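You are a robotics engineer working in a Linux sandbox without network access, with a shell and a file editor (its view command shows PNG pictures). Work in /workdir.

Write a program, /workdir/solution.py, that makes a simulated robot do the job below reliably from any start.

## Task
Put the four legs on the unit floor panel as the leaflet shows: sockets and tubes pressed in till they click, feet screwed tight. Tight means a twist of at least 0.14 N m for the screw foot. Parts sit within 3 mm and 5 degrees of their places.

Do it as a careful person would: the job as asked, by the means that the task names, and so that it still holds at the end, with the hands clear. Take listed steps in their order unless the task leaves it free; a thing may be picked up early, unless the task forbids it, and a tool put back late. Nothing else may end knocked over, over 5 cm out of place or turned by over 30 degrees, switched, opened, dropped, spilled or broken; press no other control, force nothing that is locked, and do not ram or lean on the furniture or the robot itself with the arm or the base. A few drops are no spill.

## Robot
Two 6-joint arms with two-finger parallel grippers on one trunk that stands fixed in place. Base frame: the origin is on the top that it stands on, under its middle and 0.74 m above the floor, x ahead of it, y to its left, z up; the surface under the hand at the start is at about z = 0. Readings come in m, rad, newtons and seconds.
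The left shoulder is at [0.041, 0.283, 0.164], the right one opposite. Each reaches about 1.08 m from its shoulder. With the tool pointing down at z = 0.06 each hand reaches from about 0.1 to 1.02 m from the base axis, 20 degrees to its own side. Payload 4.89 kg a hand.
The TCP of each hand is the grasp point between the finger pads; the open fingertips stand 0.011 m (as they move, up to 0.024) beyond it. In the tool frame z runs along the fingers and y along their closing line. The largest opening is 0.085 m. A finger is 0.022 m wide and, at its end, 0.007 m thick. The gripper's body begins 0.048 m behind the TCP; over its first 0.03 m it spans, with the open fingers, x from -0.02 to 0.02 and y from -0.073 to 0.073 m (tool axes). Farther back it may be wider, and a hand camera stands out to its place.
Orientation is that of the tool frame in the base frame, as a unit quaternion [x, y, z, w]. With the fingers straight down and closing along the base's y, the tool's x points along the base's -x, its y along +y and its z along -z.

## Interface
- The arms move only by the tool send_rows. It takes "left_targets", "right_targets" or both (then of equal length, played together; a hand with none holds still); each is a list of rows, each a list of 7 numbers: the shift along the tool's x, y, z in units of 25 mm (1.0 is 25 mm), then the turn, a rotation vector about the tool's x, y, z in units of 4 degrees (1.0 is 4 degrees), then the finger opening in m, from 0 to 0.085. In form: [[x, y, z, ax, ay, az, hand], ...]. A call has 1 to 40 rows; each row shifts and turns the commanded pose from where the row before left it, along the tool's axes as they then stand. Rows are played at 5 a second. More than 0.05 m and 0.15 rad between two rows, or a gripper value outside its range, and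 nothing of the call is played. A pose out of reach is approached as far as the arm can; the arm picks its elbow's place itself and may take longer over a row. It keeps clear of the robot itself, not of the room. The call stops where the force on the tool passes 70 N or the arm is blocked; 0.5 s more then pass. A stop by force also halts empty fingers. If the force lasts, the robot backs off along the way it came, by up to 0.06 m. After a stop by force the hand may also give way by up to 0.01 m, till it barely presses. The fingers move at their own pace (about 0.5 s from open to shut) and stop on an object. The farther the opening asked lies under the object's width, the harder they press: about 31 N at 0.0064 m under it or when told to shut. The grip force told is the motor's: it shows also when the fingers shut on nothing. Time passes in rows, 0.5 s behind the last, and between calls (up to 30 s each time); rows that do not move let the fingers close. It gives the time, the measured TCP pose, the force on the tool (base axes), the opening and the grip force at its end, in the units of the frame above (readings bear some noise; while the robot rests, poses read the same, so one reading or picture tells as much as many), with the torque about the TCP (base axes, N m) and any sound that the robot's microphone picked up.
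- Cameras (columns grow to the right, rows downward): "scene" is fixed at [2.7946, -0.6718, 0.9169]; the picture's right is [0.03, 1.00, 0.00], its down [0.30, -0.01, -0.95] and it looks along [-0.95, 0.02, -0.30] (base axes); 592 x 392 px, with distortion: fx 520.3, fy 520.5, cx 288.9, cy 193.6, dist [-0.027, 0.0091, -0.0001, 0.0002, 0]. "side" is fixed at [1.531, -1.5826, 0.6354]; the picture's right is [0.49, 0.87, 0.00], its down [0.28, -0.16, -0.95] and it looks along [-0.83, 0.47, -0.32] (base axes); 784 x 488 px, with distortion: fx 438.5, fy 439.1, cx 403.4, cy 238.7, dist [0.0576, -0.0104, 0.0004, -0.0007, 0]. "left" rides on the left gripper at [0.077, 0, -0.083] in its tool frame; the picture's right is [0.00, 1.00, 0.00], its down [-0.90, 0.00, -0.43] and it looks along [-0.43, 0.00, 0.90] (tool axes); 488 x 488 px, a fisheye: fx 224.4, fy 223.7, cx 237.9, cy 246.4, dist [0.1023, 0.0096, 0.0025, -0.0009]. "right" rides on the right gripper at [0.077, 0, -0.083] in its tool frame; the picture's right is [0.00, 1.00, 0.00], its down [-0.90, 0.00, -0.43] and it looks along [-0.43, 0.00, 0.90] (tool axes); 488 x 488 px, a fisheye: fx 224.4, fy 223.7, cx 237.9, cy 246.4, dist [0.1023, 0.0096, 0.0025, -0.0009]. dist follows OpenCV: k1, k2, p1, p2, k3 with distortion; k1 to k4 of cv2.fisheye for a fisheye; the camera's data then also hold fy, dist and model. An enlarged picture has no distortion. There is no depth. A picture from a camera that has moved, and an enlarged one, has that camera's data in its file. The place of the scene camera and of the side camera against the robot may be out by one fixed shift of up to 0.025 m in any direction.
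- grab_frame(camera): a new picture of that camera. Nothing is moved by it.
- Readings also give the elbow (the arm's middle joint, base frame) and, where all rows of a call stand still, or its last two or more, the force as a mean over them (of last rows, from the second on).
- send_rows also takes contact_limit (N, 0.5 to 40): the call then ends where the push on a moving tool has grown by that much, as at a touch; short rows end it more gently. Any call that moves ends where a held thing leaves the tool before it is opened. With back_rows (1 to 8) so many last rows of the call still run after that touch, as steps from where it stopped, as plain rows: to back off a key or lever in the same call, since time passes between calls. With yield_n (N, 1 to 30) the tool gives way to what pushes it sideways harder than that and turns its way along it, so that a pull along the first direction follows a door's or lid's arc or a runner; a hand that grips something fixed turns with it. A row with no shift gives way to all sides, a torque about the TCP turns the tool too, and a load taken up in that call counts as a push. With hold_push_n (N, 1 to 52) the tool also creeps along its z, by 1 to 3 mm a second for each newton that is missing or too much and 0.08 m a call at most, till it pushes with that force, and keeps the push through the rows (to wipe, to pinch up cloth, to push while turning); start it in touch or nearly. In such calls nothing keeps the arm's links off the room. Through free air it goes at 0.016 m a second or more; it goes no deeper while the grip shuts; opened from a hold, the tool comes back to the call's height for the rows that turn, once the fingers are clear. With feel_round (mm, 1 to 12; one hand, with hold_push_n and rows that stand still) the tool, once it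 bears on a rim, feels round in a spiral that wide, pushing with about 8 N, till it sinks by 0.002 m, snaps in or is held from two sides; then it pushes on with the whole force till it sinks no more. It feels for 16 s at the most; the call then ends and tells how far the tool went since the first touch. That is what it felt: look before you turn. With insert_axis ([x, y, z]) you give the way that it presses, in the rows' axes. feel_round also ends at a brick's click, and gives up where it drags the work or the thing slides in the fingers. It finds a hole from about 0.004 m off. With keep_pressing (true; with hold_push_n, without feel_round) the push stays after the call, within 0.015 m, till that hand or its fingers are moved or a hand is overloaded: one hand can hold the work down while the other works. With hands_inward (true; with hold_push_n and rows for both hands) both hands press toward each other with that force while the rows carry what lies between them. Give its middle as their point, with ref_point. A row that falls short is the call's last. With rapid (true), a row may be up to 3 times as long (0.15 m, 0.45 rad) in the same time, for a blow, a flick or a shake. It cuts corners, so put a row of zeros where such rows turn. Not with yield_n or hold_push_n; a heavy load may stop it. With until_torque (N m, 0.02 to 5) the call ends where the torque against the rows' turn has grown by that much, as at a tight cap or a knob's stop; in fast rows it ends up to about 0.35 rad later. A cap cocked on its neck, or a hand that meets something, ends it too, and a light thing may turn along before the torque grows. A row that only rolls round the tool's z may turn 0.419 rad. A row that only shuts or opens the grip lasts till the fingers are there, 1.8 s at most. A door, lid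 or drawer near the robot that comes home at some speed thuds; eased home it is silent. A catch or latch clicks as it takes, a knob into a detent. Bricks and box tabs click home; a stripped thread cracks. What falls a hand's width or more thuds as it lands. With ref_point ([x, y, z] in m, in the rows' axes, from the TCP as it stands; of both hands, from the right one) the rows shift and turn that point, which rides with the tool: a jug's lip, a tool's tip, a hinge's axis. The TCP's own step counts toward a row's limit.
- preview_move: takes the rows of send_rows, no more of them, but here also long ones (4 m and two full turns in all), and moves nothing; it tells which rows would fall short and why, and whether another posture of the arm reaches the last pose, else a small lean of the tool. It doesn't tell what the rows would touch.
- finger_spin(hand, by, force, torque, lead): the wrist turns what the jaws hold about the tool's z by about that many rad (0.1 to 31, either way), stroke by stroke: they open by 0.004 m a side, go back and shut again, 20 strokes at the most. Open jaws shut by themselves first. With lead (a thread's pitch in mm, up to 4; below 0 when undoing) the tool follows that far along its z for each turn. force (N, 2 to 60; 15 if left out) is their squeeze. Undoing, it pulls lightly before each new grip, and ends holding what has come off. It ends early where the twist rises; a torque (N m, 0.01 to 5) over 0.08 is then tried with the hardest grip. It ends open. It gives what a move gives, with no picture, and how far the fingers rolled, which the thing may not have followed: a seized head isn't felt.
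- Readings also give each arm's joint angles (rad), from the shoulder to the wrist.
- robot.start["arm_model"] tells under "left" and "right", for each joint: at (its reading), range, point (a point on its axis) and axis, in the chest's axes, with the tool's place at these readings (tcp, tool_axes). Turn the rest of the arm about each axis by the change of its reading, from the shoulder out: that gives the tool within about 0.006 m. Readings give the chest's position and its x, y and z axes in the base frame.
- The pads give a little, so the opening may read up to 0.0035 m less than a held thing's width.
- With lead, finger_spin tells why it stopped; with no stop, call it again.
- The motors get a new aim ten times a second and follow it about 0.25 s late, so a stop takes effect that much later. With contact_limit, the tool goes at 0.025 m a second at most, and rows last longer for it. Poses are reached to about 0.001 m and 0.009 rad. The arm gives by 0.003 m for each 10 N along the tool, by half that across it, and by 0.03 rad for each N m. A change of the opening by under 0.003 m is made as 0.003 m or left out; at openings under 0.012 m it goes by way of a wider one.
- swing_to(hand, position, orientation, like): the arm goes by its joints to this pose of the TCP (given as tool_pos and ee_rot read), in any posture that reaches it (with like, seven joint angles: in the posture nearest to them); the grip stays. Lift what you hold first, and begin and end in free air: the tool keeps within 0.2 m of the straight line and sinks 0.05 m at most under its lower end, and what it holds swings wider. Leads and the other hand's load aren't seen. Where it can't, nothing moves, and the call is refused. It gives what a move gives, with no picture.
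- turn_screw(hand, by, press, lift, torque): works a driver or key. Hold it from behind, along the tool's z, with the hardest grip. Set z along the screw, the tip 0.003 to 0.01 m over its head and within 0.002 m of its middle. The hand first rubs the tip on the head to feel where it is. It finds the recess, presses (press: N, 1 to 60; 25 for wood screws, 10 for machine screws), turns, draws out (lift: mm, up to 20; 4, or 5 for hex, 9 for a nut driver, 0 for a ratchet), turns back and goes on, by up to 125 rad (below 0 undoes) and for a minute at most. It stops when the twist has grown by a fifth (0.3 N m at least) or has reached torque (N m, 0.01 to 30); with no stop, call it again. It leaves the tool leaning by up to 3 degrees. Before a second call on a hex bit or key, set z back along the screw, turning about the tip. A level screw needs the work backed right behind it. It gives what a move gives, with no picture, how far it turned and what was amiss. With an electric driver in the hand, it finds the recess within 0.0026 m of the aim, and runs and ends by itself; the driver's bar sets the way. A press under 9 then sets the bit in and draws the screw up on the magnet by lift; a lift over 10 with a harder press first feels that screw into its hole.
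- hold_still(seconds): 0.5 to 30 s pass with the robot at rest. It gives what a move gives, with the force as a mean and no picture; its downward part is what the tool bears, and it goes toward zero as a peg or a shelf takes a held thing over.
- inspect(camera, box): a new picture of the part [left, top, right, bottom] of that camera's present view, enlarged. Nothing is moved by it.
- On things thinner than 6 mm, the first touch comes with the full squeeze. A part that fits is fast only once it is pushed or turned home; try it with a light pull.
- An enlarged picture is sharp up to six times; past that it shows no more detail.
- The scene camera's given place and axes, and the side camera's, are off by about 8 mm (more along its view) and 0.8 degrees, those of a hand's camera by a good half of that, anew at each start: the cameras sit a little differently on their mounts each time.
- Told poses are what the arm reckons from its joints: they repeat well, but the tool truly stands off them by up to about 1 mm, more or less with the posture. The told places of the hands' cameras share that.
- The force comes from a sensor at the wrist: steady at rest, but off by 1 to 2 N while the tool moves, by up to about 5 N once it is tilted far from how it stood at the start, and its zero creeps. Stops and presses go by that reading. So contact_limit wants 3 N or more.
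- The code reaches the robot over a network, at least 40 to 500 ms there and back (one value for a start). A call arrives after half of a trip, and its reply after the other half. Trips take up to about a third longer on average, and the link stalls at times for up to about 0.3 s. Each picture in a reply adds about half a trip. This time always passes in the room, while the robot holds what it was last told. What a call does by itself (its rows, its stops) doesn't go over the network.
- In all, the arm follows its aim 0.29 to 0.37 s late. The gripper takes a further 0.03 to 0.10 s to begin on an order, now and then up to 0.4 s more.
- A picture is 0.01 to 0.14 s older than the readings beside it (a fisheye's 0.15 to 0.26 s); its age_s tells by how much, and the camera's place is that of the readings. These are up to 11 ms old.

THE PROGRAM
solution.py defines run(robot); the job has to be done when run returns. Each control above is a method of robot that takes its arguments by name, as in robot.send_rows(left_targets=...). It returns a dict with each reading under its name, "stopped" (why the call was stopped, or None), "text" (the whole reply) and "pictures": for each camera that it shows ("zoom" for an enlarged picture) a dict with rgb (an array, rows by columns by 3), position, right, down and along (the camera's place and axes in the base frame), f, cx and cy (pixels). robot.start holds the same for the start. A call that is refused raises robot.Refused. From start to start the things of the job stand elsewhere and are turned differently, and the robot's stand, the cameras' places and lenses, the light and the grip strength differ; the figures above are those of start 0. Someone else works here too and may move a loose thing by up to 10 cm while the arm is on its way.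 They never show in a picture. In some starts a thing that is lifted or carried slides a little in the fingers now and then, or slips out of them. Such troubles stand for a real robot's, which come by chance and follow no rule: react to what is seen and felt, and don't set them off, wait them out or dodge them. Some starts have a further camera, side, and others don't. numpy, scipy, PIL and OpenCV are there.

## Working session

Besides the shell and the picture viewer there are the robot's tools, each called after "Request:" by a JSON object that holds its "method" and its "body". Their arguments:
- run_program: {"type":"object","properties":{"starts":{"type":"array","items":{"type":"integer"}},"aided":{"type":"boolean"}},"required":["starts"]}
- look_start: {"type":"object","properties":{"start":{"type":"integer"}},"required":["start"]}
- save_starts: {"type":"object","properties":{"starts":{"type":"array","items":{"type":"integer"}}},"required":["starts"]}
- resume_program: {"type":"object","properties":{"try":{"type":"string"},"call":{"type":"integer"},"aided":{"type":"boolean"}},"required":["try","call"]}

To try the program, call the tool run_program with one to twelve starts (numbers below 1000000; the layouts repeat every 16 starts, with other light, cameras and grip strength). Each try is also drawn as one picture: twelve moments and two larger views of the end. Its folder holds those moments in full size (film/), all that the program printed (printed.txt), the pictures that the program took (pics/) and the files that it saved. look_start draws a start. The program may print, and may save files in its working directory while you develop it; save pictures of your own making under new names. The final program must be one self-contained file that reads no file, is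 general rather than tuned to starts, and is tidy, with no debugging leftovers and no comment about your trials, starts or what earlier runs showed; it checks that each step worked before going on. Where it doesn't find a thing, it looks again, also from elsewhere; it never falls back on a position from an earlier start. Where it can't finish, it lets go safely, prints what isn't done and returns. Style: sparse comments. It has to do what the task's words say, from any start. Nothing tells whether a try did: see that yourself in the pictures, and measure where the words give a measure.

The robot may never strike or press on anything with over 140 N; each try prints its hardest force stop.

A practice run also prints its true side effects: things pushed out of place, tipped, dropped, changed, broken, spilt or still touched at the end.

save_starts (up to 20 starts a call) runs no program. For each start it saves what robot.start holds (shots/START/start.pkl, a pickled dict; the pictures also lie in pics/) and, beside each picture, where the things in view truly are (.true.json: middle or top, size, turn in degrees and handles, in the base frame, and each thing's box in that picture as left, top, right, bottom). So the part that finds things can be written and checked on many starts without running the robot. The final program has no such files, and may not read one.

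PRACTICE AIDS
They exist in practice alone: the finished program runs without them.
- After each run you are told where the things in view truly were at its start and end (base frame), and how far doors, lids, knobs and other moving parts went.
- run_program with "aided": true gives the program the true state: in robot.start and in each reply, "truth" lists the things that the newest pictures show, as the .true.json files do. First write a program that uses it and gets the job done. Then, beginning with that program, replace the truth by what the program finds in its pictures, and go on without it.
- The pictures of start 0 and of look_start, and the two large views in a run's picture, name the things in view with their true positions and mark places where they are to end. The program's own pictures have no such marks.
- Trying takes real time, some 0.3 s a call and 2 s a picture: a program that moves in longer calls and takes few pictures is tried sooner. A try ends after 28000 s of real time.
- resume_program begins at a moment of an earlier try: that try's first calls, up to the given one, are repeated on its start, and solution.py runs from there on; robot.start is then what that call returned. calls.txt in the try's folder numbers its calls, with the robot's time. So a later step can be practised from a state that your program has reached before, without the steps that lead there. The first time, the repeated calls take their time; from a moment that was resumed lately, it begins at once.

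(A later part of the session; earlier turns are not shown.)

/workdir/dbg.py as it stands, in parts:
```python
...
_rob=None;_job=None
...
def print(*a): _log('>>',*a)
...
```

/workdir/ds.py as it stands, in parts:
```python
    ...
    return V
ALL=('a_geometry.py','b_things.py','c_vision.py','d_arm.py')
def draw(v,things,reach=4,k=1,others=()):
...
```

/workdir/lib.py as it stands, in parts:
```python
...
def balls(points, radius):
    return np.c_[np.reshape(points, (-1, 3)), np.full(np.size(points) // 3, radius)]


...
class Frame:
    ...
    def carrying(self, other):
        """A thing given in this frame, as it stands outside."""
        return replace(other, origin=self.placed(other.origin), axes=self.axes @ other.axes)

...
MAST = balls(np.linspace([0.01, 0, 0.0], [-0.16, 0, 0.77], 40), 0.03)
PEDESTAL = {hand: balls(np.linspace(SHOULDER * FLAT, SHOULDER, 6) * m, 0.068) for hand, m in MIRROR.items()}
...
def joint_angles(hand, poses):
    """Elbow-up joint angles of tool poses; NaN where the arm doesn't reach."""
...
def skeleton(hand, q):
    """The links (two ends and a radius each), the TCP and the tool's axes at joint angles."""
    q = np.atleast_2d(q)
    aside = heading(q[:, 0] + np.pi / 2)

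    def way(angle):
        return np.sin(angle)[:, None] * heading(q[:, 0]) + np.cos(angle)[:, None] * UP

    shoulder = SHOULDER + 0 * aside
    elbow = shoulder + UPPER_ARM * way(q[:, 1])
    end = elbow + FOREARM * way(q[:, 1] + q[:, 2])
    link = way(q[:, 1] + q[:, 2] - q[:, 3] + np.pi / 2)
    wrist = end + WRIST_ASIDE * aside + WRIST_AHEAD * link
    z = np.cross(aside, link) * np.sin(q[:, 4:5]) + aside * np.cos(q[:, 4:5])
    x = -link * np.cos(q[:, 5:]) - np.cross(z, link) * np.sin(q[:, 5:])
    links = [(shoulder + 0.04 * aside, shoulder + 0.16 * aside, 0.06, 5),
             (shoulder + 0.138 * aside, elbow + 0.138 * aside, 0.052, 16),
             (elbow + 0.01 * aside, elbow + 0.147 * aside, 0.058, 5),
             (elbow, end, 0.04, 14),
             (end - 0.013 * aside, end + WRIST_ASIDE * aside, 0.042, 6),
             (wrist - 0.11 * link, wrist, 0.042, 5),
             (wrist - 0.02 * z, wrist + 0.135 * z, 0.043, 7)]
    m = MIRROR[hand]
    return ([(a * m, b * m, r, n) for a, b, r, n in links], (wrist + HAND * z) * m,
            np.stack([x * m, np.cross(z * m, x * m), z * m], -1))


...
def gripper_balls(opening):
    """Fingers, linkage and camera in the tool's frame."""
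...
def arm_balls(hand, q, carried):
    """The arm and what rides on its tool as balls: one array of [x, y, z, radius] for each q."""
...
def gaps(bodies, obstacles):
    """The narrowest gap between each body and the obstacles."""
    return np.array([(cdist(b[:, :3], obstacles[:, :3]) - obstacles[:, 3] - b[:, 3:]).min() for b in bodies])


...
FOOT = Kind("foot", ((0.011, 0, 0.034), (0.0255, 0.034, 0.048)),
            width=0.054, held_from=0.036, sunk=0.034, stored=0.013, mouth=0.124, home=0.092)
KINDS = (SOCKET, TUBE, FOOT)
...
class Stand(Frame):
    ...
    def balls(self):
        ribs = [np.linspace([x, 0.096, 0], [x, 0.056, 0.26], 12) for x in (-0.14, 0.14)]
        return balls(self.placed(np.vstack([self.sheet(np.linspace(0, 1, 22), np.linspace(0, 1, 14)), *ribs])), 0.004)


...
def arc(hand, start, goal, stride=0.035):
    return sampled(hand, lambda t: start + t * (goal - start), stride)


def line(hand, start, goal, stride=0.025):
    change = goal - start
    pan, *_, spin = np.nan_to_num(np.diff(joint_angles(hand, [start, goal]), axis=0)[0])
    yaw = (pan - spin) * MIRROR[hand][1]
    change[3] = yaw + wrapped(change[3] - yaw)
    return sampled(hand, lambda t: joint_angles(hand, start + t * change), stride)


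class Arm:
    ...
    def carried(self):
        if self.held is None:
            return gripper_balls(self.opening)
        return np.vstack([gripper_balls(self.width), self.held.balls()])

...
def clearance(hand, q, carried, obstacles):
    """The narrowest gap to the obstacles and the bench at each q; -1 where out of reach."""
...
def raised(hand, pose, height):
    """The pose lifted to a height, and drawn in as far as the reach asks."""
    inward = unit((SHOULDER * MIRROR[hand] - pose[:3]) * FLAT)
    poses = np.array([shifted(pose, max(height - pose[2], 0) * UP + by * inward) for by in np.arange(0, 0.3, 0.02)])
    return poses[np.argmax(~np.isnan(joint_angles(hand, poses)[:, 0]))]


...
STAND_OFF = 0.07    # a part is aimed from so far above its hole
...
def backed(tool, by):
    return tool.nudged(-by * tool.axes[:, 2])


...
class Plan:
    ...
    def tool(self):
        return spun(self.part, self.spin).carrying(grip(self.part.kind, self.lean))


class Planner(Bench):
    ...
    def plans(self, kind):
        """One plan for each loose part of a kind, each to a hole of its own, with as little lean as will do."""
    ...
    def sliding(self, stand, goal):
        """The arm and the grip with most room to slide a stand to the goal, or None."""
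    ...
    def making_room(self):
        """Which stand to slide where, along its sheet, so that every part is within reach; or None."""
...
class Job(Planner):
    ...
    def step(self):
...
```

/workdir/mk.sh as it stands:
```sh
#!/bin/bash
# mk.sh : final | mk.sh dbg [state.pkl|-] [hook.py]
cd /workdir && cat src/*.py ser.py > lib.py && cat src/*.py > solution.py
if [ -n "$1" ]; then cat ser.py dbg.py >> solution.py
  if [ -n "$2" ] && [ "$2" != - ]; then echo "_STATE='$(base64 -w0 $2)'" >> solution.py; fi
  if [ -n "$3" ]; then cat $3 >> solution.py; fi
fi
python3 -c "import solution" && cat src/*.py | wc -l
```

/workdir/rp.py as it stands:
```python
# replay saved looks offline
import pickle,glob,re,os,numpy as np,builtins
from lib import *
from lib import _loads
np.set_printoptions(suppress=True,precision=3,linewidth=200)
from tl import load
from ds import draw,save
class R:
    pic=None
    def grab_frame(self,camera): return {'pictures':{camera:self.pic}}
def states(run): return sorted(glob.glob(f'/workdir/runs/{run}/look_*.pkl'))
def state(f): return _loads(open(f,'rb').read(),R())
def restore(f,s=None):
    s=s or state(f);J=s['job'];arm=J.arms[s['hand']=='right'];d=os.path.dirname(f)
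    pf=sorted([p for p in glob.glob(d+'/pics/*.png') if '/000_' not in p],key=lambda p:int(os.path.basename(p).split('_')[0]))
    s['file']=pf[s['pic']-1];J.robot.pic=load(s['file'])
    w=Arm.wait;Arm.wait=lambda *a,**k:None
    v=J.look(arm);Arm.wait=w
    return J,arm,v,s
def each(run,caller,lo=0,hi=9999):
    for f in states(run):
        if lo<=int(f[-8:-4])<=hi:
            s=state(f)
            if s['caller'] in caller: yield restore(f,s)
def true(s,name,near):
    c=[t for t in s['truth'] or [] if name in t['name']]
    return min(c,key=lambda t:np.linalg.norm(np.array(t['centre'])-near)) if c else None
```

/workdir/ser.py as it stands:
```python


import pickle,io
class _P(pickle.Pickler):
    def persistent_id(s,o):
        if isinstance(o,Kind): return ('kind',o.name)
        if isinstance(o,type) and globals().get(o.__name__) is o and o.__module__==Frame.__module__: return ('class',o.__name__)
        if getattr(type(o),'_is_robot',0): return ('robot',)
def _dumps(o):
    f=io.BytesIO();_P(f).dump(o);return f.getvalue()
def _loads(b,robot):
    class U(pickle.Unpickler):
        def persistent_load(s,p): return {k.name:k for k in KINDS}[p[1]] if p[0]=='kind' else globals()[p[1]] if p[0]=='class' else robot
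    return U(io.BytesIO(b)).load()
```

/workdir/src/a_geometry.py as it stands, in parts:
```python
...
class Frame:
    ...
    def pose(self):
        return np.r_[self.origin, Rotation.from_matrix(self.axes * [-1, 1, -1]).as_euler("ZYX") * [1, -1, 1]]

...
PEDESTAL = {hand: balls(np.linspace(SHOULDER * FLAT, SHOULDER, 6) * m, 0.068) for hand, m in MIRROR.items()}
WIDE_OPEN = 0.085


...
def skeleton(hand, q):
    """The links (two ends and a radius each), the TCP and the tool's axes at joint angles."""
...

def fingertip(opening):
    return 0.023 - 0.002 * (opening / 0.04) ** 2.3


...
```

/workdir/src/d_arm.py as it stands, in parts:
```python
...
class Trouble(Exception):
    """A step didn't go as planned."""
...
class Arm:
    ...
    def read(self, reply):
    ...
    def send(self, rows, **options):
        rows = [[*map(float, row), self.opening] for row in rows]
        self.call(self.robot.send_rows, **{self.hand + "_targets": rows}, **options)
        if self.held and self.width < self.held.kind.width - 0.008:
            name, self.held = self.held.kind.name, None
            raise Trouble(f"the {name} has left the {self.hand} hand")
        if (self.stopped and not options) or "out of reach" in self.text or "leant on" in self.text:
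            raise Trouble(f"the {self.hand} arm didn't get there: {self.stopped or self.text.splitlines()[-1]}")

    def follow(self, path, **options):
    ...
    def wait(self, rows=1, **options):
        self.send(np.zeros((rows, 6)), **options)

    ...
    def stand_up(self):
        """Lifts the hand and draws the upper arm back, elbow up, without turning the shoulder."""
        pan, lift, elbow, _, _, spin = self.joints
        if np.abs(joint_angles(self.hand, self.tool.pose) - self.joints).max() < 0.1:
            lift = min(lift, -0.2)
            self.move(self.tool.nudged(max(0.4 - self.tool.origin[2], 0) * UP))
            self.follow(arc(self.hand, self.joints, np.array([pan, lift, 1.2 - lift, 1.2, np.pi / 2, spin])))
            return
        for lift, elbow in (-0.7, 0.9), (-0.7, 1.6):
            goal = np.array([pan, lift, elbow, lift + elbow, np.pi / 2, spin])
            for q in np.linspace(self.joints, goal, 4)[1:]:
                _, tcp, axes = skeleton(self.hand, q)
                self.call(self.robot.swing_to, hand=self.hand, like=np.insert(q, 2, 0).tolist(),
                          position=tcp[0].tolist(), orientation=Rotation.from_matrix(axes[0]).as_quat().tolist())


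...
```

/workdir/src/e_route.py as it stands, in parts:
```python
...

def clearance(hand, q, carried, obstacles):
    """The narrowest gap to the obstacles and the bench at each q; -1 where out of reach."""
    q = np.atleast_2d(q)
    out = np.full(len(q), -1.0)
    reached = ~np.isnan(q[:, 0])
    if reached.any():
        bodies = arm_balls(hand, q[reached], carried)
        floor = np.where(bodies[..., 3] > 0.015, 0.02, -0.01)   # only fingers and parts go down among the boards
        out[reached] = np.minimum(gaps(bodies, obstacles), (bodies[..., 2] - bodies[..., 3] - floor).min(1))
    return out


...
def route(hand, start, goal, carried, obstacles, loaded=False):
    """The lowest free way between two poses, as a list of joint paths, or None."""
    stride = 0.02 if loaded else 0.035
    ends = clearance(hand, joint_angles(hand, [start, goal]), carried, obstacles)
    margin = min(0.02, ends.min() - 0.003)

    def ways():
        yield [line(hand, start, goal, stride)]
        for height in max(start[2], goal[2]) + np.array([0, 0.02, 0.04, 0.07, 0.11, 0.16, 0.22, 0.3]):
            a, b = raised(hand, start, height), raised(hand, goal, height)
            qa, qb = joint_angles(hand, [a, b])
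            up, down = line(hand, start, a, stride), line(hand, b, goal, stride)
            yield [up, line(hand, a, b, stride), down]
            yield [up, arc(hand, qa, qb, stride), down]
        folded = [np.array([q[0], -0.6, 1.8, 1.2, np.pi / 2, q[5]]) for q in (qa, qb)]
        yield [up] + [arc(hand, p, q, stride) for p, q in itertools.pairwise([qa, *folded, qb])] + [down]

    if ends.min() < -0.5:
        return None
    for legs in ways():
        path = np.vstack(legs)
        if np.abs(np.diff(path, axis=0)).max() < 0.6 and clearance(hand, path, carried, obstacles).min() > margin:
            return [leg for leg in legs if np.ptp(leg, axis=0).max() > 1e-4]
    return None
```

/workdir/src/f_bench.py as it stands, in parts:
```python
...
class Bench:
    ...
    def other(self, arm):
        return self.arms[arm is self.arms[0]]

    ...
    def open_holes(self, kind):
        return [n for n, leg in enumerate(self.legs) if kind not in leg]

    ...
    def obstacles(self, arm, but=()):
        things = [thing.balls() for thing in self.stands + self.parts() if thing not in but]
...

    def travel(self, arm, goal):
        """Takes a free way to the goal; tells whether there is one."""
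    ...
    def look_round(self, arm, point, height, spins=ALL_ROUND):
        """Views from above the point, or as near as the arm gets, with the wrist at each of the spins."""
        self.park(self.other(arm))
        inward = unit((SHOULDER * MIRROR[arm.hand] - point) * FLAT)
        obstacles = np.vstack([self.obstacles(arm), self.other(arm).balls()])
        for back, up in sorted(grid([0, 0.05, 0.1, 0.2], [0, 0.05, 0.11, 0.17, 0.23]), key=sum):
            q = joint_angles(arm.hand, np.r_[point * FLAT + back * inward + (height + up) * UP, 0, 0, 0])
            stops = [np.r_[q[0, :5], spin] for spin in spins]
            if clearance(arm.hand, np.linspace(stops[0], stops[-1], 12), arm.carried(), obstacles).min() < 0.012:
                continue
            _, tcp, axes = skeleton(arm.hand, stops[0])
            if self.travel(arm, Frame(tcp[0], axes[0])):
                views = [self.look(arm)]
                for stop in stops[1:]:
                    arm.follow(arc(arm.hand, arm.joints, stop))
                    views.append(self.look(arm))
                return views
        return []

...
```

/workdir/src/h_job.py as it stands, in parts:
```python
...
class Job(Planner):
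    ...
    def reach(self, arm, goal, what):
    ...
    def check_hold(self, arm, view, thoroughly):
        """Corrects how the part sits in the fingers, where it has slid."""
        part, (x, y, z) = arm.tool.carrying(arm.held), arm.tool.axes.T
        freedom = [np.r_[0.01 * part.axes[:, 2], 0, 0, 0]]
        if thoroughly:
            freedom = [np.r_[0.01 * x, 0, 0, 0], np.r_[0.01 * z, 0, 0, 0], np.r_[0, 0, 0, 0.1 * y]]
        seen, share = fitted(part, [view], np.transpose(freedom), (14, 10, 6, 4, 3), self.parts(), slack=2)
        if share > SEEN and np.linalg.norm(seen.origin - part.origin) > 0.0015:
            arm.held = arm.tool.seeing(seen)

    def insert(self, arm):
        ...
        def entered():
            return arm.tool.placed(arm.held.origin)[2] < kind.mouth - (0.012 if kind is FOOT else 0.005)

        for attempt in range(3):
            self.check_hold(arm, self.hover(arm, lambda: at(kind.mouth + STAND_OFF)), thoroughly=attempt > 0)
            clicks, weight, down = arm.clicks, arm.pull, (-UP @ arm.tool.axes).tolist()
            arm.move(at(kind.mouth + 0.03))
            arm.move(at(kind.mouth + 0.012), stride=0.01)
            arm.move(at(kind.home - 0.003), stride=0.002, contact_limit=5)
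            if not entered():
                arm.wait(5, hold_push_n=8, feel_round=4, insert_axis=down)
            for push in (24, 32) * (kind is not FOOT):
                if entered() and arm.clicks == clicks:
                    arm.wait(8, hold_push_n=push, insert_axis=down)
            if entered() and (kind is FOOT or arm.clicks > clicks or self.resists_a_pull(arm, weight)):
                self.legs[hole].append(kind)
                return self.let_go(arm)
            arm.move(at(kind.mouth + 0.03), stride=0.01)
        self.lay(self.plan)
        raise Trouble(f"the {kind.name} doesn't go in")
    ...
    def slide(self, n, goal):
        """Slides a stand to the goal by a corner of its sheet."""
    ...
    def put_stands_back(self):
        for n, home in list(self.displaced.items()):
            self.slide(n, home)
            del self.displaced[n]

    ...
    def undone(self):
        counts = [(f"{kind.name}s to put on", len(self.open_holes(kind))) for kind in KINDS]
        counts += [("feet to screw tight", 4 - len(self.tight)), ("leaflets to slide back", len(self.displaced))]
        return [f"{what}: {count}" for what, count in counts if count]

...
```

```bash
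cd /workdir; head -c 9000 runs/017_start45/printed.txt | cut -c1-150 | grep -v "cont=4\|hold=24" ; sed -n '438,443p' runs/017_start45/calls.txt | cut -c1-400
```

```text
[30 40s] find_stands [(array([-0.2171,  0.0786]), -134.8), (array([ 0.3015, -0.0733]), 140.1)]
[52 78s] calibrate right [ 4.1 -2.  -8.8 -4.8 -5.2 -1.4] views 7
[74 116s] calibrate left [ 3.1  1.5 -1.6 -0.2  1.6  3.1] views 7
[74 116s] follow_stands [(array([-0.2199,  0.0787]), -135.2), (array([ 0.3026, -0.0753]), 140.4)]
[74 116s] find_parts missing [0, 0, 0] []
[75 129s] pick socket [0.7167 0.053  0.032 ] left spin 345 lean -0 hole 1 cost 0.22
[85 150s] hold err [ 0.7 -0.5 -0.2] 
[88 156s]    l cont=5 p=[0.5201 0.3089 0.0494] F=[ 0.3 -0.1  0.7] Tz=0.0 w=0.041 the force on the tool changed by as  
[91 161s] pick socket [ 0.7905 -0.0149  0.032 ] left spin 345 lean -0 hole 0 cost 0.27
[101 180s] hold err [ 0.5 -0.2 -0. ] 
[104 184s]    l cont=5 p=[0.6433 0.1784 0.0581] F=[ 0.5  0.3 -0.2] Tz=-0.01 w=0.041 the force on the tool changed by as  
[105 202s]    l hold=8 feel=4 p=[0.6438 0.1785 0.0494] F=[-6.   3.3  8.5] Tz=0.0 w=0.041  ['left : [0.0002, 0.0005, 0.0]']
[108 208s] pick socket [ 0.7282 -0.0829  0.032 ] right spin 15 lean -0 hole 3 cost 0.43
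[120 234s] hold err [1.2 0.  0.5] 
[123 239s]    r cont=5 p=[0.5056 0.0503 0.0573] F=[-0.5 -0.6  1.1] Tz=0.01 w=0.0422 the force on the tool changed by as  
[124 242s]    r hold=8 feel=4 p=[0.5052 0.0495 0.0476] F=[-0.8  0.3  1.6] Tz=0.02 w=0.0422 it sank and bears again, or is held  ['right : [0.0002, -0.
[127 247s] pick socket [ 0.6546 -0.0152  0.032 ] right spin 15 lean -0 hole 2 cost 0.23
[137 264s] hold err [ 0.1  0.2 -0.7] 
[140 269s]    r cont=5 p=[0.3838 0.1815 0.059 ] F=[0.3 0.1 0.5] Tz=0.01 w=0.0422 the force on the tool changed by as  
[141 272s]    r hold=8 feel=4 p=[0.3831 0.1809 0.049 ] F=[-0.3  0.2  2.1] Tz=-0.01 w=0.0422 it sank and bears again, or is held  ['right : [-0.0004, -
[144 278s] pick tube [0.8567 0.0579 0.059 ] left spin 345 lean -0 hole 0 cost 0.42
[157 309s] hold err [ 2.1 -0.3 -0.2] 
[160 314s]    l cont=5 p=[0.6429 0.1776 0.1221] F=[ 0.  -0.3  1. ] Tz=0.0 w=0.0315 the force on the tool changed by as  
[161 326s]    l hold=8 feel=4 p=[0.6407 0.176  0.099 ] F=[-0.6  0.   2.5] Tz=-0.01 w=0.0308 it sank and bears again, or is held  ['left : [-0.0024, -0
[164 332s] pick tube [0.3721 0.5358 0.059 ] left spin 45 lean -0 hole 1 cost 0.15
[176 352s] hold err [0.5 0.1 3.5] corrected by [ 0.  -0.  -3.9] [ 0. -0. -0.]
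[179 359s]    l cont=5 p=[0.5194 0.3089 0.0996] F=[0.2 0.2 0.9] Tz=0.0 w=0.0319 the force on the tool changed by as  
[182 365s] pick tube [0.4419 0.4641 0.059 ] left spin 30 lean -0 hole 2 cost 0.17
[192 382s] hold err [ 0.1 -0.5  1.7] corrected by [-0.  -0.  -2.3] [-0.  0.  0.]
[195 389s]    l cont=5 p=[0.3802 0.1799 0.0995] F=[-0.3  0.3  1. ] Tz=-0.01 w=0.0308 the force on the tool changed by as  
[198 395s] pick tube [0.7831 0.1253 0.059 ] left spin 345 lean -0 hole 3 cost 0.54
[208 412s] hold err [ 0.9 -1.1  3.3] corrected by [-0.   0.  -2.7] [-0.  0.  0.]
[211 419s]    l cont=5 p=[0.5016 0.0468 0.0997] F=[-0.2  0.3  1.3] Tz=-0.01 w=0.0315 the force on the tool changed by as  
[214 425s] pick foot [0.3061 0.3304 0.037 ] left spin 15 lean -0 hole 2 cost 0.06
[224 442s] hold err [ 0.1 -0.3  0. ] 
[227 449s]    l cont=5 p=[0.3782 0.1799 0.1596] F=[0.  0.6 0.7] Tz=0.02 w=0.0536 the force on the tool changed by as  
[229 452s] screw hole 2
[238 480s]    l hold=4 unti=0.08 p=[0.381  0.1782 0.1482] F=[2.8 0.9 1.8] Tz=0.03 w=0.0536  
[246 505s]    l hold=4 unti=0.08 p=[0.3793 0.1781 0.1445] F=[-0.8  0.8  3.4] Tz=0.02 w=0.0532  
[254 524s]    l hold=4 unti=0.08 p=[0.3799 0.1786 0.1403] F=[-0.6  0.9  3.2] Tz=0.02 w=0.0528  
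[262 540s]    l hold=4 unti=0.08 p=[0.3796 0.1789 0.1372] F=[-0.3  1.3  0.2] Tz=-0.12 w=0.0536 the torque grew by the amount asked; 
[276 554s] stroke tight Tz=0.18
[281 563s] feel_height 0.1417
[281 563s] pick foot [0.3719 0.3946 0.037 ] left spin 15 lean -0 hole 0 cost 0.24
[292 584s] hold err [-0.1 -0.4 -0.3] 
[295 589s]    l cont=5 p=[0.6418 0.175  0.1767] F=[-1.1  1.8 -0.1] Tz=-0.04 w=0.0536 the force on the tool changed by as  
[296 592s]    l hold=8 feel=4 p=[0.6418 0.176  0.159 ] F=[-0.6  0.8  0.9] Tz=-0.03 w=0.0536 it sank and bears again, or is held  ['left : [0.0, 0.0005
[298 595s] screw hole 0
[307 620s]    l hold=4 unti=0.08 p=[0.644  0.1745 0.1484] F=[3.6 1.1 4. ] Tz=0.02 w=0.0536  
[315 643s]    l hold=4 unti=0.08 p=[0.6425 0.1736 0.1439] F=[ 0.9 -2.9  2.7] Tz=0.01 w=0.0532  
[323 666s]    l hold=4 unti=0.08 p=[0.6422 0.1735 0.1394] F=[-0.3 -1.9  5.3] Tz=0.0 w=0.0528  
[331 684s]    l hold=4 unti=0.08 p=[0.6432 0.1736 0.1358] F=[0.7 0.4 1.3] Tz=-0.11 w=0.0536 the torque grew by the amount asked; 
[351 703s] stroke tight Tz=0.21
[356 713s] feel_height 0.1416
[356 713s] pick foot [0.302  0.4661 0.037 ] left spin 45 lean -15 hole 1 cost 0.42
[366 732s] hold err [-1.5 -0.   2.1] corrected by [ 0.7 -0.  -2.4] [-0.  0.  0.]
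[369 737s]    l cont=5 p=[0.5251 0.3067 0.1802] F=[-1.1  0.4  0.5] Tz=-0.04 w=0.054 the force on the tool changed by as  
[370 741s]    l hold=8 feel=4 p=[0.5235 0.3074 0.1619] F=[0.1 0.7 1.4] Tz=-0.01 w=0.054 it sank and bears again, or is held  ['left : [-0.0013, 0.0003
[372 744s] screw hole 1
[381 770s]    l hold=4 unti=0.08 p=[0.5224 0.3058 0.1483] F=[-4.9  4.4  6.7] Tz=0.0 w=0.0532  
[389 795s]    l hold=4 unti=0.08 p=[0.5227 0.3055 0.1439] F=[-1.8  0.8  5.8] Tz=0.01 w=0.0536  
[397 814s]    l hold=4 unti=0.08 p=[0.5227 0.3056 0.1394] F=[-1.   1.1  5.1] Tz=0.01 w=0.0536  
[405 834s]    l hold=4 unti=0.08 p=[0.5222 0.3055 0.1361] F=[0.1 1.1 0.9] Tz=-0.1 w=0.0532 the torque grew by the amount asked; 
[431 859s] stroke tight Tz=0.23
[436 868s] feel_height 0.1417
[436 868s] pick foot [0.236  0.4015 0.037 ] left spin 45 lean -15 hole 3 cost 0.89
[441 877s] >> the left arm didn't get there: head pan, tilt: [0.237, 0.93]
[443 881s]    l cont=10 p=[0.2458 0.4113 0.1638] F=[ 0.   0.6 -0.3] Tz=-0.05 w=0.0851  
[443 881s] survey [array([0.236 , 0.4015, 0.037 ])]
[456 904s] follow_stands [(array([-0.2199,  0.0787]), -135.2), (array([ 0.3027, -0.0767]), 140.4)]
[456 904s] find_parts missing [0, 0, 0] []
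[456 904s] pick foot [0.2357 0.4007 0.037 ] left spin 0 lean -15 hole 3 cost 0.93
[468 930s] hold err [-0.5 -0.8  0.4] 
[471 937s]    l cont=5 p=[0.5044 0.0465 0.162 ] F=[-0.1  0.9  1. ] Tz=-0.05 w=0.054 the force on the tool changed by as  
[473 940s] screw hole 3
[482 966s]    l hold=4 unti=0.08 p=[0.5047 0.0418 0.1488] F=[ 3.7 -1.7  2.7] Tz=0.0 w=0.0536  
[490 988s]    l hold=4 unti=0.08 p=[0.5031 0.0412 0.145 ] F=[-3.9 -2.4  3.3] Tz=0.0 w=0.0532  
[498 1008s]    l hold=4 unti=0.08 p=[0.5034 0.0415 0.141 ] F=[-3.5 -2.5  4.9] Tz=0.0 w=0.0532  
[506 1026s]    l hold=4 unti=0.08 p=[0.5036 0.0414 0.1377] F=[0.5 0.5 1.9] Tz=-0.15 w=0.0536 the torque grew by the amount asked; 
[523 1042s] stroke tight Tz=0.22
[528 1051s] feel_height 0.1418
[530 1056s]    l cont=10 p=[0.5039 0.0412 0.2567] F=[0.3 0.8 0.8] Tz=-0.04 w=0.0414  
[531 1060s] >> done
[531 1060s] end
438 873.1 s send_rows
439 873.2 s grab_frame
440 874.2 s send_rows
441 876.8 s send_rows
442 878.2 s send_rows
443 881.1 s send_rows
```

View /workdir/runs/017_start45/film.png

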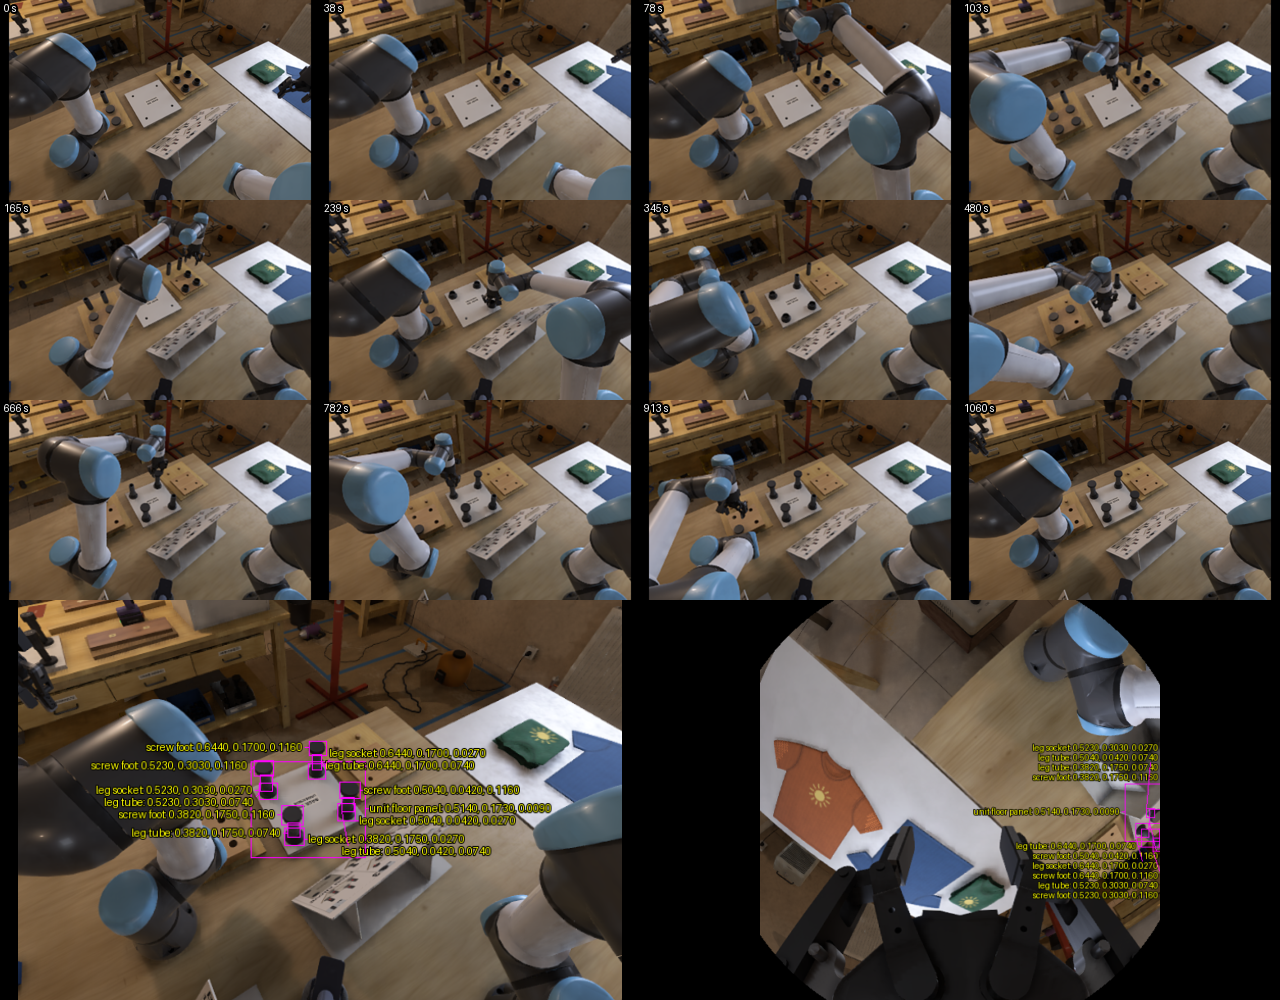

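```bash
cd /workdir; grep -c "snap" runs/017_start45/printed.txt; grep "^\[12[4-6]" runs/017_start45/printed.txt; cat > tp5.py <<'E'
from rp import *
J=state('runs/017_start0/step_0075.pkl')['job']
n,goal=J.making_room();arm,held_by=J.sliding(J.stands[n],goal);arm.opening=.044
g=backed(J.stands[n].carrying(held_by),STAND_OFF)
print(arm.hand,arm.tool.pose,g.pose,joint_angles('left',[arm.tool.pose,g.pose]))
ob=np.vstack([J.obstacles(arm),J.other(arm).balls()]);car=arm.carried()
start,goal=arm.tool.pose,g.pose;hand='left'
print(clearance(hand,joint_angles(hand,[start,goal]),car,ob))
for height in max(start[2], goal[2]) + np.array([0, 0.04, 0.11, 0.22, 0.3]):
    a, b = raised(hand, start, height), raised(hand, goal, height)
    qa, qb = joint_angles(hand, [a, b])
    print(height,[[clearance(hand,l,car,o).min().round(3) for o in (MAST,J.other(arm).balls(),J.stands[0].balls())] for l in (line(hand,start,a),line(hand,a,b),arc(hand,qa,qb),line(hand,b,goal))])
J=state('runs/017_start45/step_0436.pkl')['job']
p=[p for p in J.plans(FOOT)][0];print(p.cost,joint_angles('left',[backed(p.tool,.1).pose,p.tool.pose]))
E
python3 tp5.py | sed 's/np.float64//g'
```

```text
8
[124 242s]    r hold=8 feel=4 p=[0.5052 0.0495 0.0476] F=[-0.8  0.3  1.6] Tz=0.02 w=0.0422 it sank and bears again, or is held  ['right : [0.0002, -0.0003, -0.009]']
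[125 244s]    r hold=24 p=[0.5049 0.0495 0.0462] F=[-5.1 -4.1 24.3] Tz=0.04 w=0.0422  ['heard: snap']
left [ 0.33   0.68   0.451 -0.    -0.002 -0.004] [ 0.058 -0.246  0.302 -1.057  0.589  0.65 ] [[-1.133 -0.291  1.545  1.25   1.571 -1.133]
 [ 1.645  0.427  1.384  1.86   2.417  0.77 ]]
[0.084 0.038]
0.4508 [[(0.084), (0.084), (0.084)], [(-1.0), (-1.0), (-1.0)], [(0.044), (-0.034), (0.084)], [(0.043), (0.002), (0.038)]]
0.49079999999999996 [[(0.084), (0.084), (0.084)], [(-1.0), (-1.0), (-1.0)], [(0.045), (-0.047), (0.084)], [(0.043), (-0.011), (0.038)]]
0.5608 [[(0.084), (0.084), (0.084)], [(-1.0), (-1.0), (-1.0)], [(0.048), (-0.074), (0.084)], [(0.043), (-0.022), (0.038)]]
0.6708 [[(0.084), (0.084), (0.084)], [(-1.0), (-1.0), (-1.0)], [(0.004), (-0.027), (0.084)], [(-0.017), (-0.011), (0.038)]]
0.7507999999999999 [[(-1.0), (-1.0), (-1.0)], [(-1.0), (-1.0), (-1.0)], [(-1.0), (-1.0), (-1.0)], [(-0.05), (0.048), (0.038)]]
0.8899840306557443 [[-0.768 -0.717  2.436  1.458  1.566  0.017]
 [-0.765 -0.707  2.691  1.722  1.566  0.019]]
```

```bash
cd /workdir; python3 - <<'E'
def sub(f,a,b):
    s=open(f).read(); assert s.count(a)>=1,(f,a); open(f,'w').write(s.replace(a,b,1))
sub('src/d_arm.py','''        if (self.stopped and not options) or "out of reach" in self.text or "leant on" in self.text:
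            raise Trouble(f"the {self.hand} arm didn't get there: {self.stopped or self.text.splitlines()[-1]}")
''','''        amiss = [line for line in self.text.splitlines() if "out of reach" in line or "leant on" in line]
        if amiss or (self.stopped and not options):
            raise Trouble(f"the {self.hand} arm didn't get there: {self.stopped or amiss[0]}")
''')
E
cat > h1.py <<'E'
def _hook(job):
    def work():
        try: job.step()
        except Trouble as t: print(t, _rob.last['text'])
    job.work=work;job.leave=lambda:None
E
./mk.sh dbg runs/017_start45/step_0436.pkl h1.py
```

```text
1362
```

Request:
{"method": "resume_program", "body": {"try": "017_start45", "call": 436, "aided": true}}

```text
start 45: the program ran to its end; ended at 870 s after 2 calls; force stops 0; side effects: none; picture: runs/018_start45/film.png
truly, at the start (base frame, m): unit floor panel middle [0.513, 0.179, 0.009], turned 134.0 degrees; leg socket middle [0.728, -0.082, 0.032], turned 138.0 degrees; leg tube middle [0.856, 0.058, 0.059], turned 138.0 degrees; screw foot middle [0.305, 0.331, 0.037], turned 134.0 degrees; leg socket middle [0.654, -0.015, 0.032], turned 138.0 degrees; leg tube middle [0.441, 0.464, 0.059], turned 134.0 degrees; screw foot middle [0.236, 0.403, 0.037], turned 134.0 degrees; leg socket middle [0.79, -0.014, 0.032], turned 138.0 degrees; leg tube middle [0.782, 0.126, 0.059], turned 138.0 degrees; screw foot middle [0.371, 0.395, 0.037], turned 134.0 degrees; leg socket middle [0.716, 0.053, 0.032], turned 138.0 degrees; leg tube middle [0.372, 0.535, 0.059], turned 134.0 degrees; screw foot middle [0.301, 0.467, 0.037], turned 134.0 degrees
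truly, at the end (base frame, m): unit floor panel middle [0.513, 0.176, 0.009], turned 132.0 degrees; leg socket middle [0.502, 0.045, 0.027], turned 151.0 degrees; leg tube middle [0.643, 0.172, 0.074], turned 132.0 degrees; screw foot middle [0.381, 0.178, 0.116], turned 114.0 degrees; leg socket middle [0.381, 0.178, 0.027], turned 166.0 degrees; leg tube middle [0.381, 0.178, 0.074], turned 90.0 degrees; screw foot middle [0.236, 0.402, 0.037], turned 134.0 degrees; leg socket middle [0.643, 0.172, 0.027], turned 150.0 degrees; leg tube middle [0.502, 0.045, 0.074], turned 121.0 degrees; screw foot middle [0.643, 0.172, 0.116], turned 112.0 degrees; leg socket middle [0.522, 0.306, 0.027], turned 150.0 degrees; leg tube middle [0.522, 0.306, 0.074], turned 88.0 degrees; screw foot middle [0.522, 0.306, 0.116], turned 94.0 degrees; unit floor parts board middle [0.342, 0.436, 0.023], turned 134.0 degrees; unit floor parts board middle [0.758, 0.026, 0.013], turned 138.0 degrees; unit floor leaflet middle [0.302, -0.075, 0.133], turned 140.0 degrees
Traceback (most recent call last):
  File "solution.py", line 1457, in run
    job.work();job.leave();print(job.undone() or 'done')
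    ~~~~~~~~^^
  File "solution.py", line 1463, in work
    try: job.step()
         ~~~~~~~~^^
  File "solution.py", line 1413, in g
    m=fmt(self,*a,**k)
  File "solution.py", line 1421, in _step
    open(f'step_{_rob.n:04d}.pkl','wb').write(_dumps(dict(job=job,n=_rob.n)))
                                              ~~~~~~^^^^^^^^^^^^^^^^^^^^^^^^
  File "solution.py", line 1372, in _dumps
    f=io.BytesIO();_P(f).dump(o);return f.getvalue()
                   ~~~~~~~~~~^^^
AttributeError: Can't get local object '_hook.<locals>.work'

[438 870s] end
```

```bash
cd /workdir; cat > h1.py <<'E'
def _work(job):
    try: job.step()
    except Trouble as t: print(t, _rob.last['text'])
Job.work=_work;Job.leave=lambda s:None
E
./mk.sh dbg runs/017_start45/step_0436.pkl h1.py; tail -3 runs/018_start45/calls.txt
```

```text
1362
436 868.0 s send_rows
437 869.0 s send_rows
438 869.9 s send_rows
```

Request:
{"method": "resume_program", "body": {"try": "017_start45", "call": 436, "aided": true}}

```text
start 45: the program ran to its end; ended at 879 s after 7 calls; force stops 0; side effects: none; picture: runs/019_start45/film.png
truly, at the start (base frame, m): unit floor panel middle [0.513, 0.179, 0.009], turned 134.0 degrees; leg socket middle [0.728, -0.082, 0.032], turned 138.0 degrees; leg tube middle [0.856, 0.058, 0.059], turned 138.0 degrees; screw foot middle [0.305, 0.331, 0.037], turned 134.0 degrees; leg socket middle [0.654, -0.015, 0.032], turned 138.0 degrees; leg tube middle [0.441, 0.464, 0.059], turned 134.0 degrees; screw foot middle [0.236, 0.403, 0.037], turned 134.0 degrees; leg socket middle [0.79, -0.014, 0.032], turned 138.0 degrees; leg tube middle [0.782, 0.126, 0.059], turned 138.0 degrees; screw foot middle [0.371, 0.395, 0.037], turned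 134.0 degrees; leg socket middle [0.716, 0.053, 0.032], turned 138.0 degrees; leg tube middle [0.372, 0.535, 0.059], turned 134.0 degrees; screw foot middle [0.301, 0.467, 0.037], turned 134.0 degrees
truly, at the end (base frame, m): unit floor panel middle [0.513, 0.176, 0.009], turned 132.0 degrees; leg socket middle [0.502, 0.045, 0.027], turned 151.0 degrees; leg tube middle [0.643, 0.172, 0.074], turned 132.0 degrees; screw foot middle [0.381, 0.178, 0.116], turned 114.0 degrees; leg socket middle [0.381, 0.178, 0.027], turned 166.0 degrees; leg tube middle [0.381, 0.178, 0.074], turned 90.0 degrees; screw foot middle [0.236, 0.402, 0.037], turned 134.0 degrees; leg socket middle [0.643, 0.172, 0.027], turned 150.0 degrees; leg tube middle [0.502, 0.045, 0.074], turned 121.0 degrees; screw foot middle [0.643, 0.172, 0.116], turned 112.0 degrees; leg socket middle [0.522, 0.306, 0.027], turned 150.0 degrees; leg tube middle [0.522, 0.306, 0.074], turned 88.0 degrees; screw foot middle [0.522, 0.306, 0.116], turned 94.0 degrees; unit floor parts board middle [0.342, 0.436, 0.023], turned 134.0 degrees; brown spares box left lid wing middle [-0.176, 0.473, 0.002], turned to 0.0 degrees (shut 90.0, open 0.0)
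truly, parts that move: brown spares box left lid wing turns from 90 (shut) to 0 (open) degrees: 0 at the start, 0 to 0 on the way, 0 at the end
[438 870s] pick foot [0.236  0.4015 0.037 ] left spin 45 lean -15 hole 3 cost 0.89
[443 879s] >> the left arm didn't get there: left hand out of reach, approached as far as the arm can: row 9 (row 9: the arm would meet the robot's body; short by 0.005 m and 0.0 rad) time_s: 878.6
left_tool_pos: [0.2462, 0.4113, 0.1136]
left_ee_rot: [-0.381, 0.915, -0.05, -0.121]
left_force: [0.1, 0.3, -0.2]
left_ft_torque: [-0.05, -0.01, -0.04]
left_gripper_width: 0.0764
left_grip_force: 0.1
left_joint angles: [-0.764, -0.724, 0.0, 2.576, 1.59, 1.566, 0.024]
left_elbow: [-0.1378, 0.2203, 0.4831]
left hand out of reach, approached as far as the arm can: row 9 (row 9: the arm would meet the robot's body; short by 0.005 m and 0.0 rad)
right_tool_pos: [0.3305, -0.679, 0.4497]
right_ee_rot: [0.002, 1.0, -0.002, 0.002]
right_force: [1.1, 0.6, -0.8]
right_ft_torque: [-0.08, 0.15, 0.0]
right_gripper_width: 0.065
right_grip_force: 0.1
right_joint angles: [-1.131, -0.297, 0.0, 1.553, 1.262, 1.569, -1.129]
right_elbow: [0.0129, -0.3042, 0.5701]
left joints allow a turn about the tool's z of: [0.0, 0.0]
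chest position: [0.0, -0.0003, 0.1638]
chest axes: [[1.0, 0.0, 0.0], [0.0, 1.0, 0.0], [0.0, 0.0, 1.0]]
head pan, tilt: [0.237, 0.93]
[443 879s] >> ['foots to put on: 1', 'feet to screw tight: 1']
[443 879s] end
```

```bash
cd /workdir; cat > tp5.py <<'E'
from rp import *
def rep(q):
    b=arm_balls('left',np.array(q),gripper_balls(.076))[0]
    idx=np.cumsum([0,5,16,5,14,6,5,7]);G={n:b[i:j] for n,i,j in zip('shoulder upper elbow fore w1 w2 hand'.split(),idx,idx[1:])};G['fing']=b[58:-2];G['cam']=b[-2:];G['ped']=PEDESTAL['left']
    print(np.round(q,2),{(m,n):round(gaps([G[m]],G[n])[0],3).item() for m in('w1','w2','hand','fing','cam') for n in('shoulder','upper','ped','fore') if gaps([G[m]],G[n])[0]<.06})
rep([-0.764,-0.724,2.576,1.59,1.566,0.024])
J=state('runs/017_start45/step_0456.pkl')['job']
p=[p for p in J.plans(FOOT)][0]
for q in joint_angles('left',[backed(p.tool,d).pose for d in (.1,.05,0)]): rep(q)
E
python3 tp5.py
```

```text
[-0.76 -0.72  2.58  1.59  1.57  0.02] {('w1', 'fore'): -0.069, ('w2', 'fore'): 0.052, ('fing', 'shoulder'): 0.059, ('cam', 'shoulder'): 0.015, ('cam', 'upper'): 0.023}
[-0.45 -0.62  2.41  1.55  1.68 -0.44] {('w1', 'fore'): -0.069, ('w2', 'fore'): 0.052}
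[-0.48 -0.63  2.54  1.68  1.69 -0.46] {('w1', 'fore'): -0.069, ('w2', 'fore'): 0.052, ('cam', 'shoulder'): 0.049}
[-0.51 -0.6   2.67  1.84  1.7  -0.49] {('w1', 'fore'): -0.069, ('w2', 'fore'): 0.052, ('fing', 'shoulder'): 0.06, ('cam', 'shoulder'): 0.018, ('cam', 'upper'): 0.042, ('cam', 'ped'): 0.036}
```

```bash
cd /workdir; cat > ed.py <<'E'
def sub(f,a,b):
    f='/workdir/src/'+f if '/' not in f else f
    s=open(f).read(); assert s.count(a)==1,(f,s.count(a),a); open(f,'w').write(s.replace(a,b,1))
E
python3 - <<'E'
from ed import sub
sub('e_route.py','''    """The narrowest gap to the obstacles and the bench at each q; -1 where out of reach."""''','''    """The narrowest gap to the obstacles, the bench and the arm itself at each q; -1 where out of reach."""''')
sub('e_route.py','''        out[reached] = np.minimum(gaps(bodies, obstacles), (bodies[..., 2] - bodies[..., 3] - floor).min(1))
''','''        itself = [gaps([body[-len(carried):]], np.vstack([body[:ROOT_BALLS], PEDESTAL[hand]]))[0] - 0.017 for body in bodies]
        out[reached] = np.min([gaps(bodies, obstacles), (bodies[..., 2] - bodies[..., 3] - floor).min(1), itself], 0)
''')
sub('a_geometry.py','WIDE_OPEN = 0.085\n','ROOT_BALLS = 21   # so many of an arm\'s balls make its shoulder and upper arm\nWIDE_OPEN = 0.085\n')
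sub('e_route.py','''        yield [up] + [arc(hand, p, q, stride) for p, q in itertools.pairwise([qa, *folded, qb])] + [down]
''','''        yield [up] + [arc(hand, p, q, stride) for p, q in itertools.pairwise([qa, *folded, qb])] + [down]
        for n in range(300):
            a, b = (raised(hand, pose, pose[2] + by) for pose, by in zip((start, goal), DICE.choice([0, 0.05, 0.12], 2)))
            qa, qb = joint_angles(hand, [a, b])
            via = qa + DICE.random() * (qb - qa) + DICE.normal(size=6) * (0.15 + n / 800)
            if np.abs(joint_angles(hand, tool_at(hand, via).pose) - via).max() < 0.01:
                yield [line(hand, start, a, stride), arc(hand, qa, via, stride), arc(hand, via, qb, stride), line(hand, b, goal, stride)]
''')
sub('e_route.py','''        if np.abs(np.diff(path, axis=0)).max() < 0.6 and clearance(hand, path, carried, obstacles).min() > margin:
''','''        smooth = np.abs(np.diff(path, axis=0)).max() < 0.6
        high = skeleton(hand, path)[1][:, 2].min() > min(start[2], goal[2], 0.2) - 0.01
        if smooth and high and clearance(hand, path, carried, obstacles).min() > margin:
''')
sub('e_route.py','''def clearance(''','''DICE = np.random.default_rng(0)


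def clearance(''')
sub('a_geometry.py','''def fingertip(''','''def tool_at(hand, q):
    _, tcp, axes = skeleton(hand, q)
    return Frame(tcp[0], axes[0])


def fingertip(''')
sub('d_arm.py','''                _, tcp, axes = skeleton(self.hand, q)
''','''                tool = tool_at(self.hand, q)
''')
sub('d_arm.py','position=tcp[0].tolist(), orientation=Rotation.from_matrix(axes[0])','position=tool.origin.tolist(), orientation=Rotation.from_matrix(tool.axes)')
sub('f_bench.py','''            _, tcp, axes = skeleton(arm.hand, stops[0])
            if self.travel(arm, Frame(tcp[0], axes[0])):''','''            if self.travel(arm, tool_at(arm.hand, stops[0])):''')
sub('h_job.py','''            if not entered():
                arm.wait(5, hold_push_n=8, feel_round=4, insert_axis=down)
''','''            for search in {}, {"feel_round": 4}:
                if not entered():
                    arm.wait(6, hold_push_n=8, insert_axis=down, **search)
''')
sub('h_job.py','np.linalg.norm(seen.origin - part.origin) > 0.0015','np.linalg.norm(seen.origin - part.origin) > 0.004 * (not thoroughly)')
sub('h_job.py','''            self.slide(n, home)
            del''','''            if np.linalg.norm(self.stands[n].origin - home.origin) > 0.02:
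                self.slide(n, home)
            del''')
sub('h_job.py','''[(f"{kind.name}s to put on", len(self.open_holes(kind))) for kind in KINDS]
        counts += [("feet to screw tight", 4 - len(self.tight)), ("leaflets to slide back", len(self.displaced))]''','''[(f"legs without their {kind.name}", len(self.open_holes(kind))) for kind in KINDS]
        counts += [("feet not tight", 4 - len(self.tight)), ("leaflets not put back", len(self.displaced))]''')
E
./mk.sh dbg; cat > tp5.py <<'E'
from rp import *
import time
J=state('runs/017_start0/step_0075.pkl')['job']
n,goal=J.making_room();arm,held_by=J.sliding(J.stands[n],goal);arm.opening=.044
g=backed(J.stands[n].carrying(held_by),STAND_OFF)
ob=np.vstack([J.obstacles(arm),J.other(arm).balls()]);car=arm.carried()
for i in range(4):
    t=time.time();r=route('left',arm.tool.pose,g.pose,car,ob);print(r and [len(l) for l in r],time.time()-t)
E
python3 tp5.py; python3 tp1.py 9 10 13 15 12
```

```text
1381
[5, 11, 37, 3] 0.15359091758728027
[5, 15, 32, 3] 0.2183213233947754
[5, 38, 14, 3] 0.3239154815673828
[3, 20, 31, 3] 0.14844846725463867
9 n=12 r-0 r-0 r-0 r-0 | r+15 l-0 l-0 l-0 | l-0 l-15 r-0 l-15 | 2.7
10 n=12 l-0 r-0 r-0 l-0 | l-15 l-0 l-0 l-0 | l-0 l-15 l-0 l-15 | 2.8
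13 n=12 r-0 r-0 r-0 r-0 | l-0 l-0 l-0 l-0 | l-0 l-15 l-0 l-15 | 2.1
15 n=12 r-0 r-0 r-0 r-0 | l-15 l-0 l-0 l-0 | l-0 l+15 r-0 l-15 | 2.9
12 n=12 l+25 l-0 l+25 l-15 | l-25 l-0 l-15 l-0 | l-0 r-0 l-0 l-0 | 5.5
```

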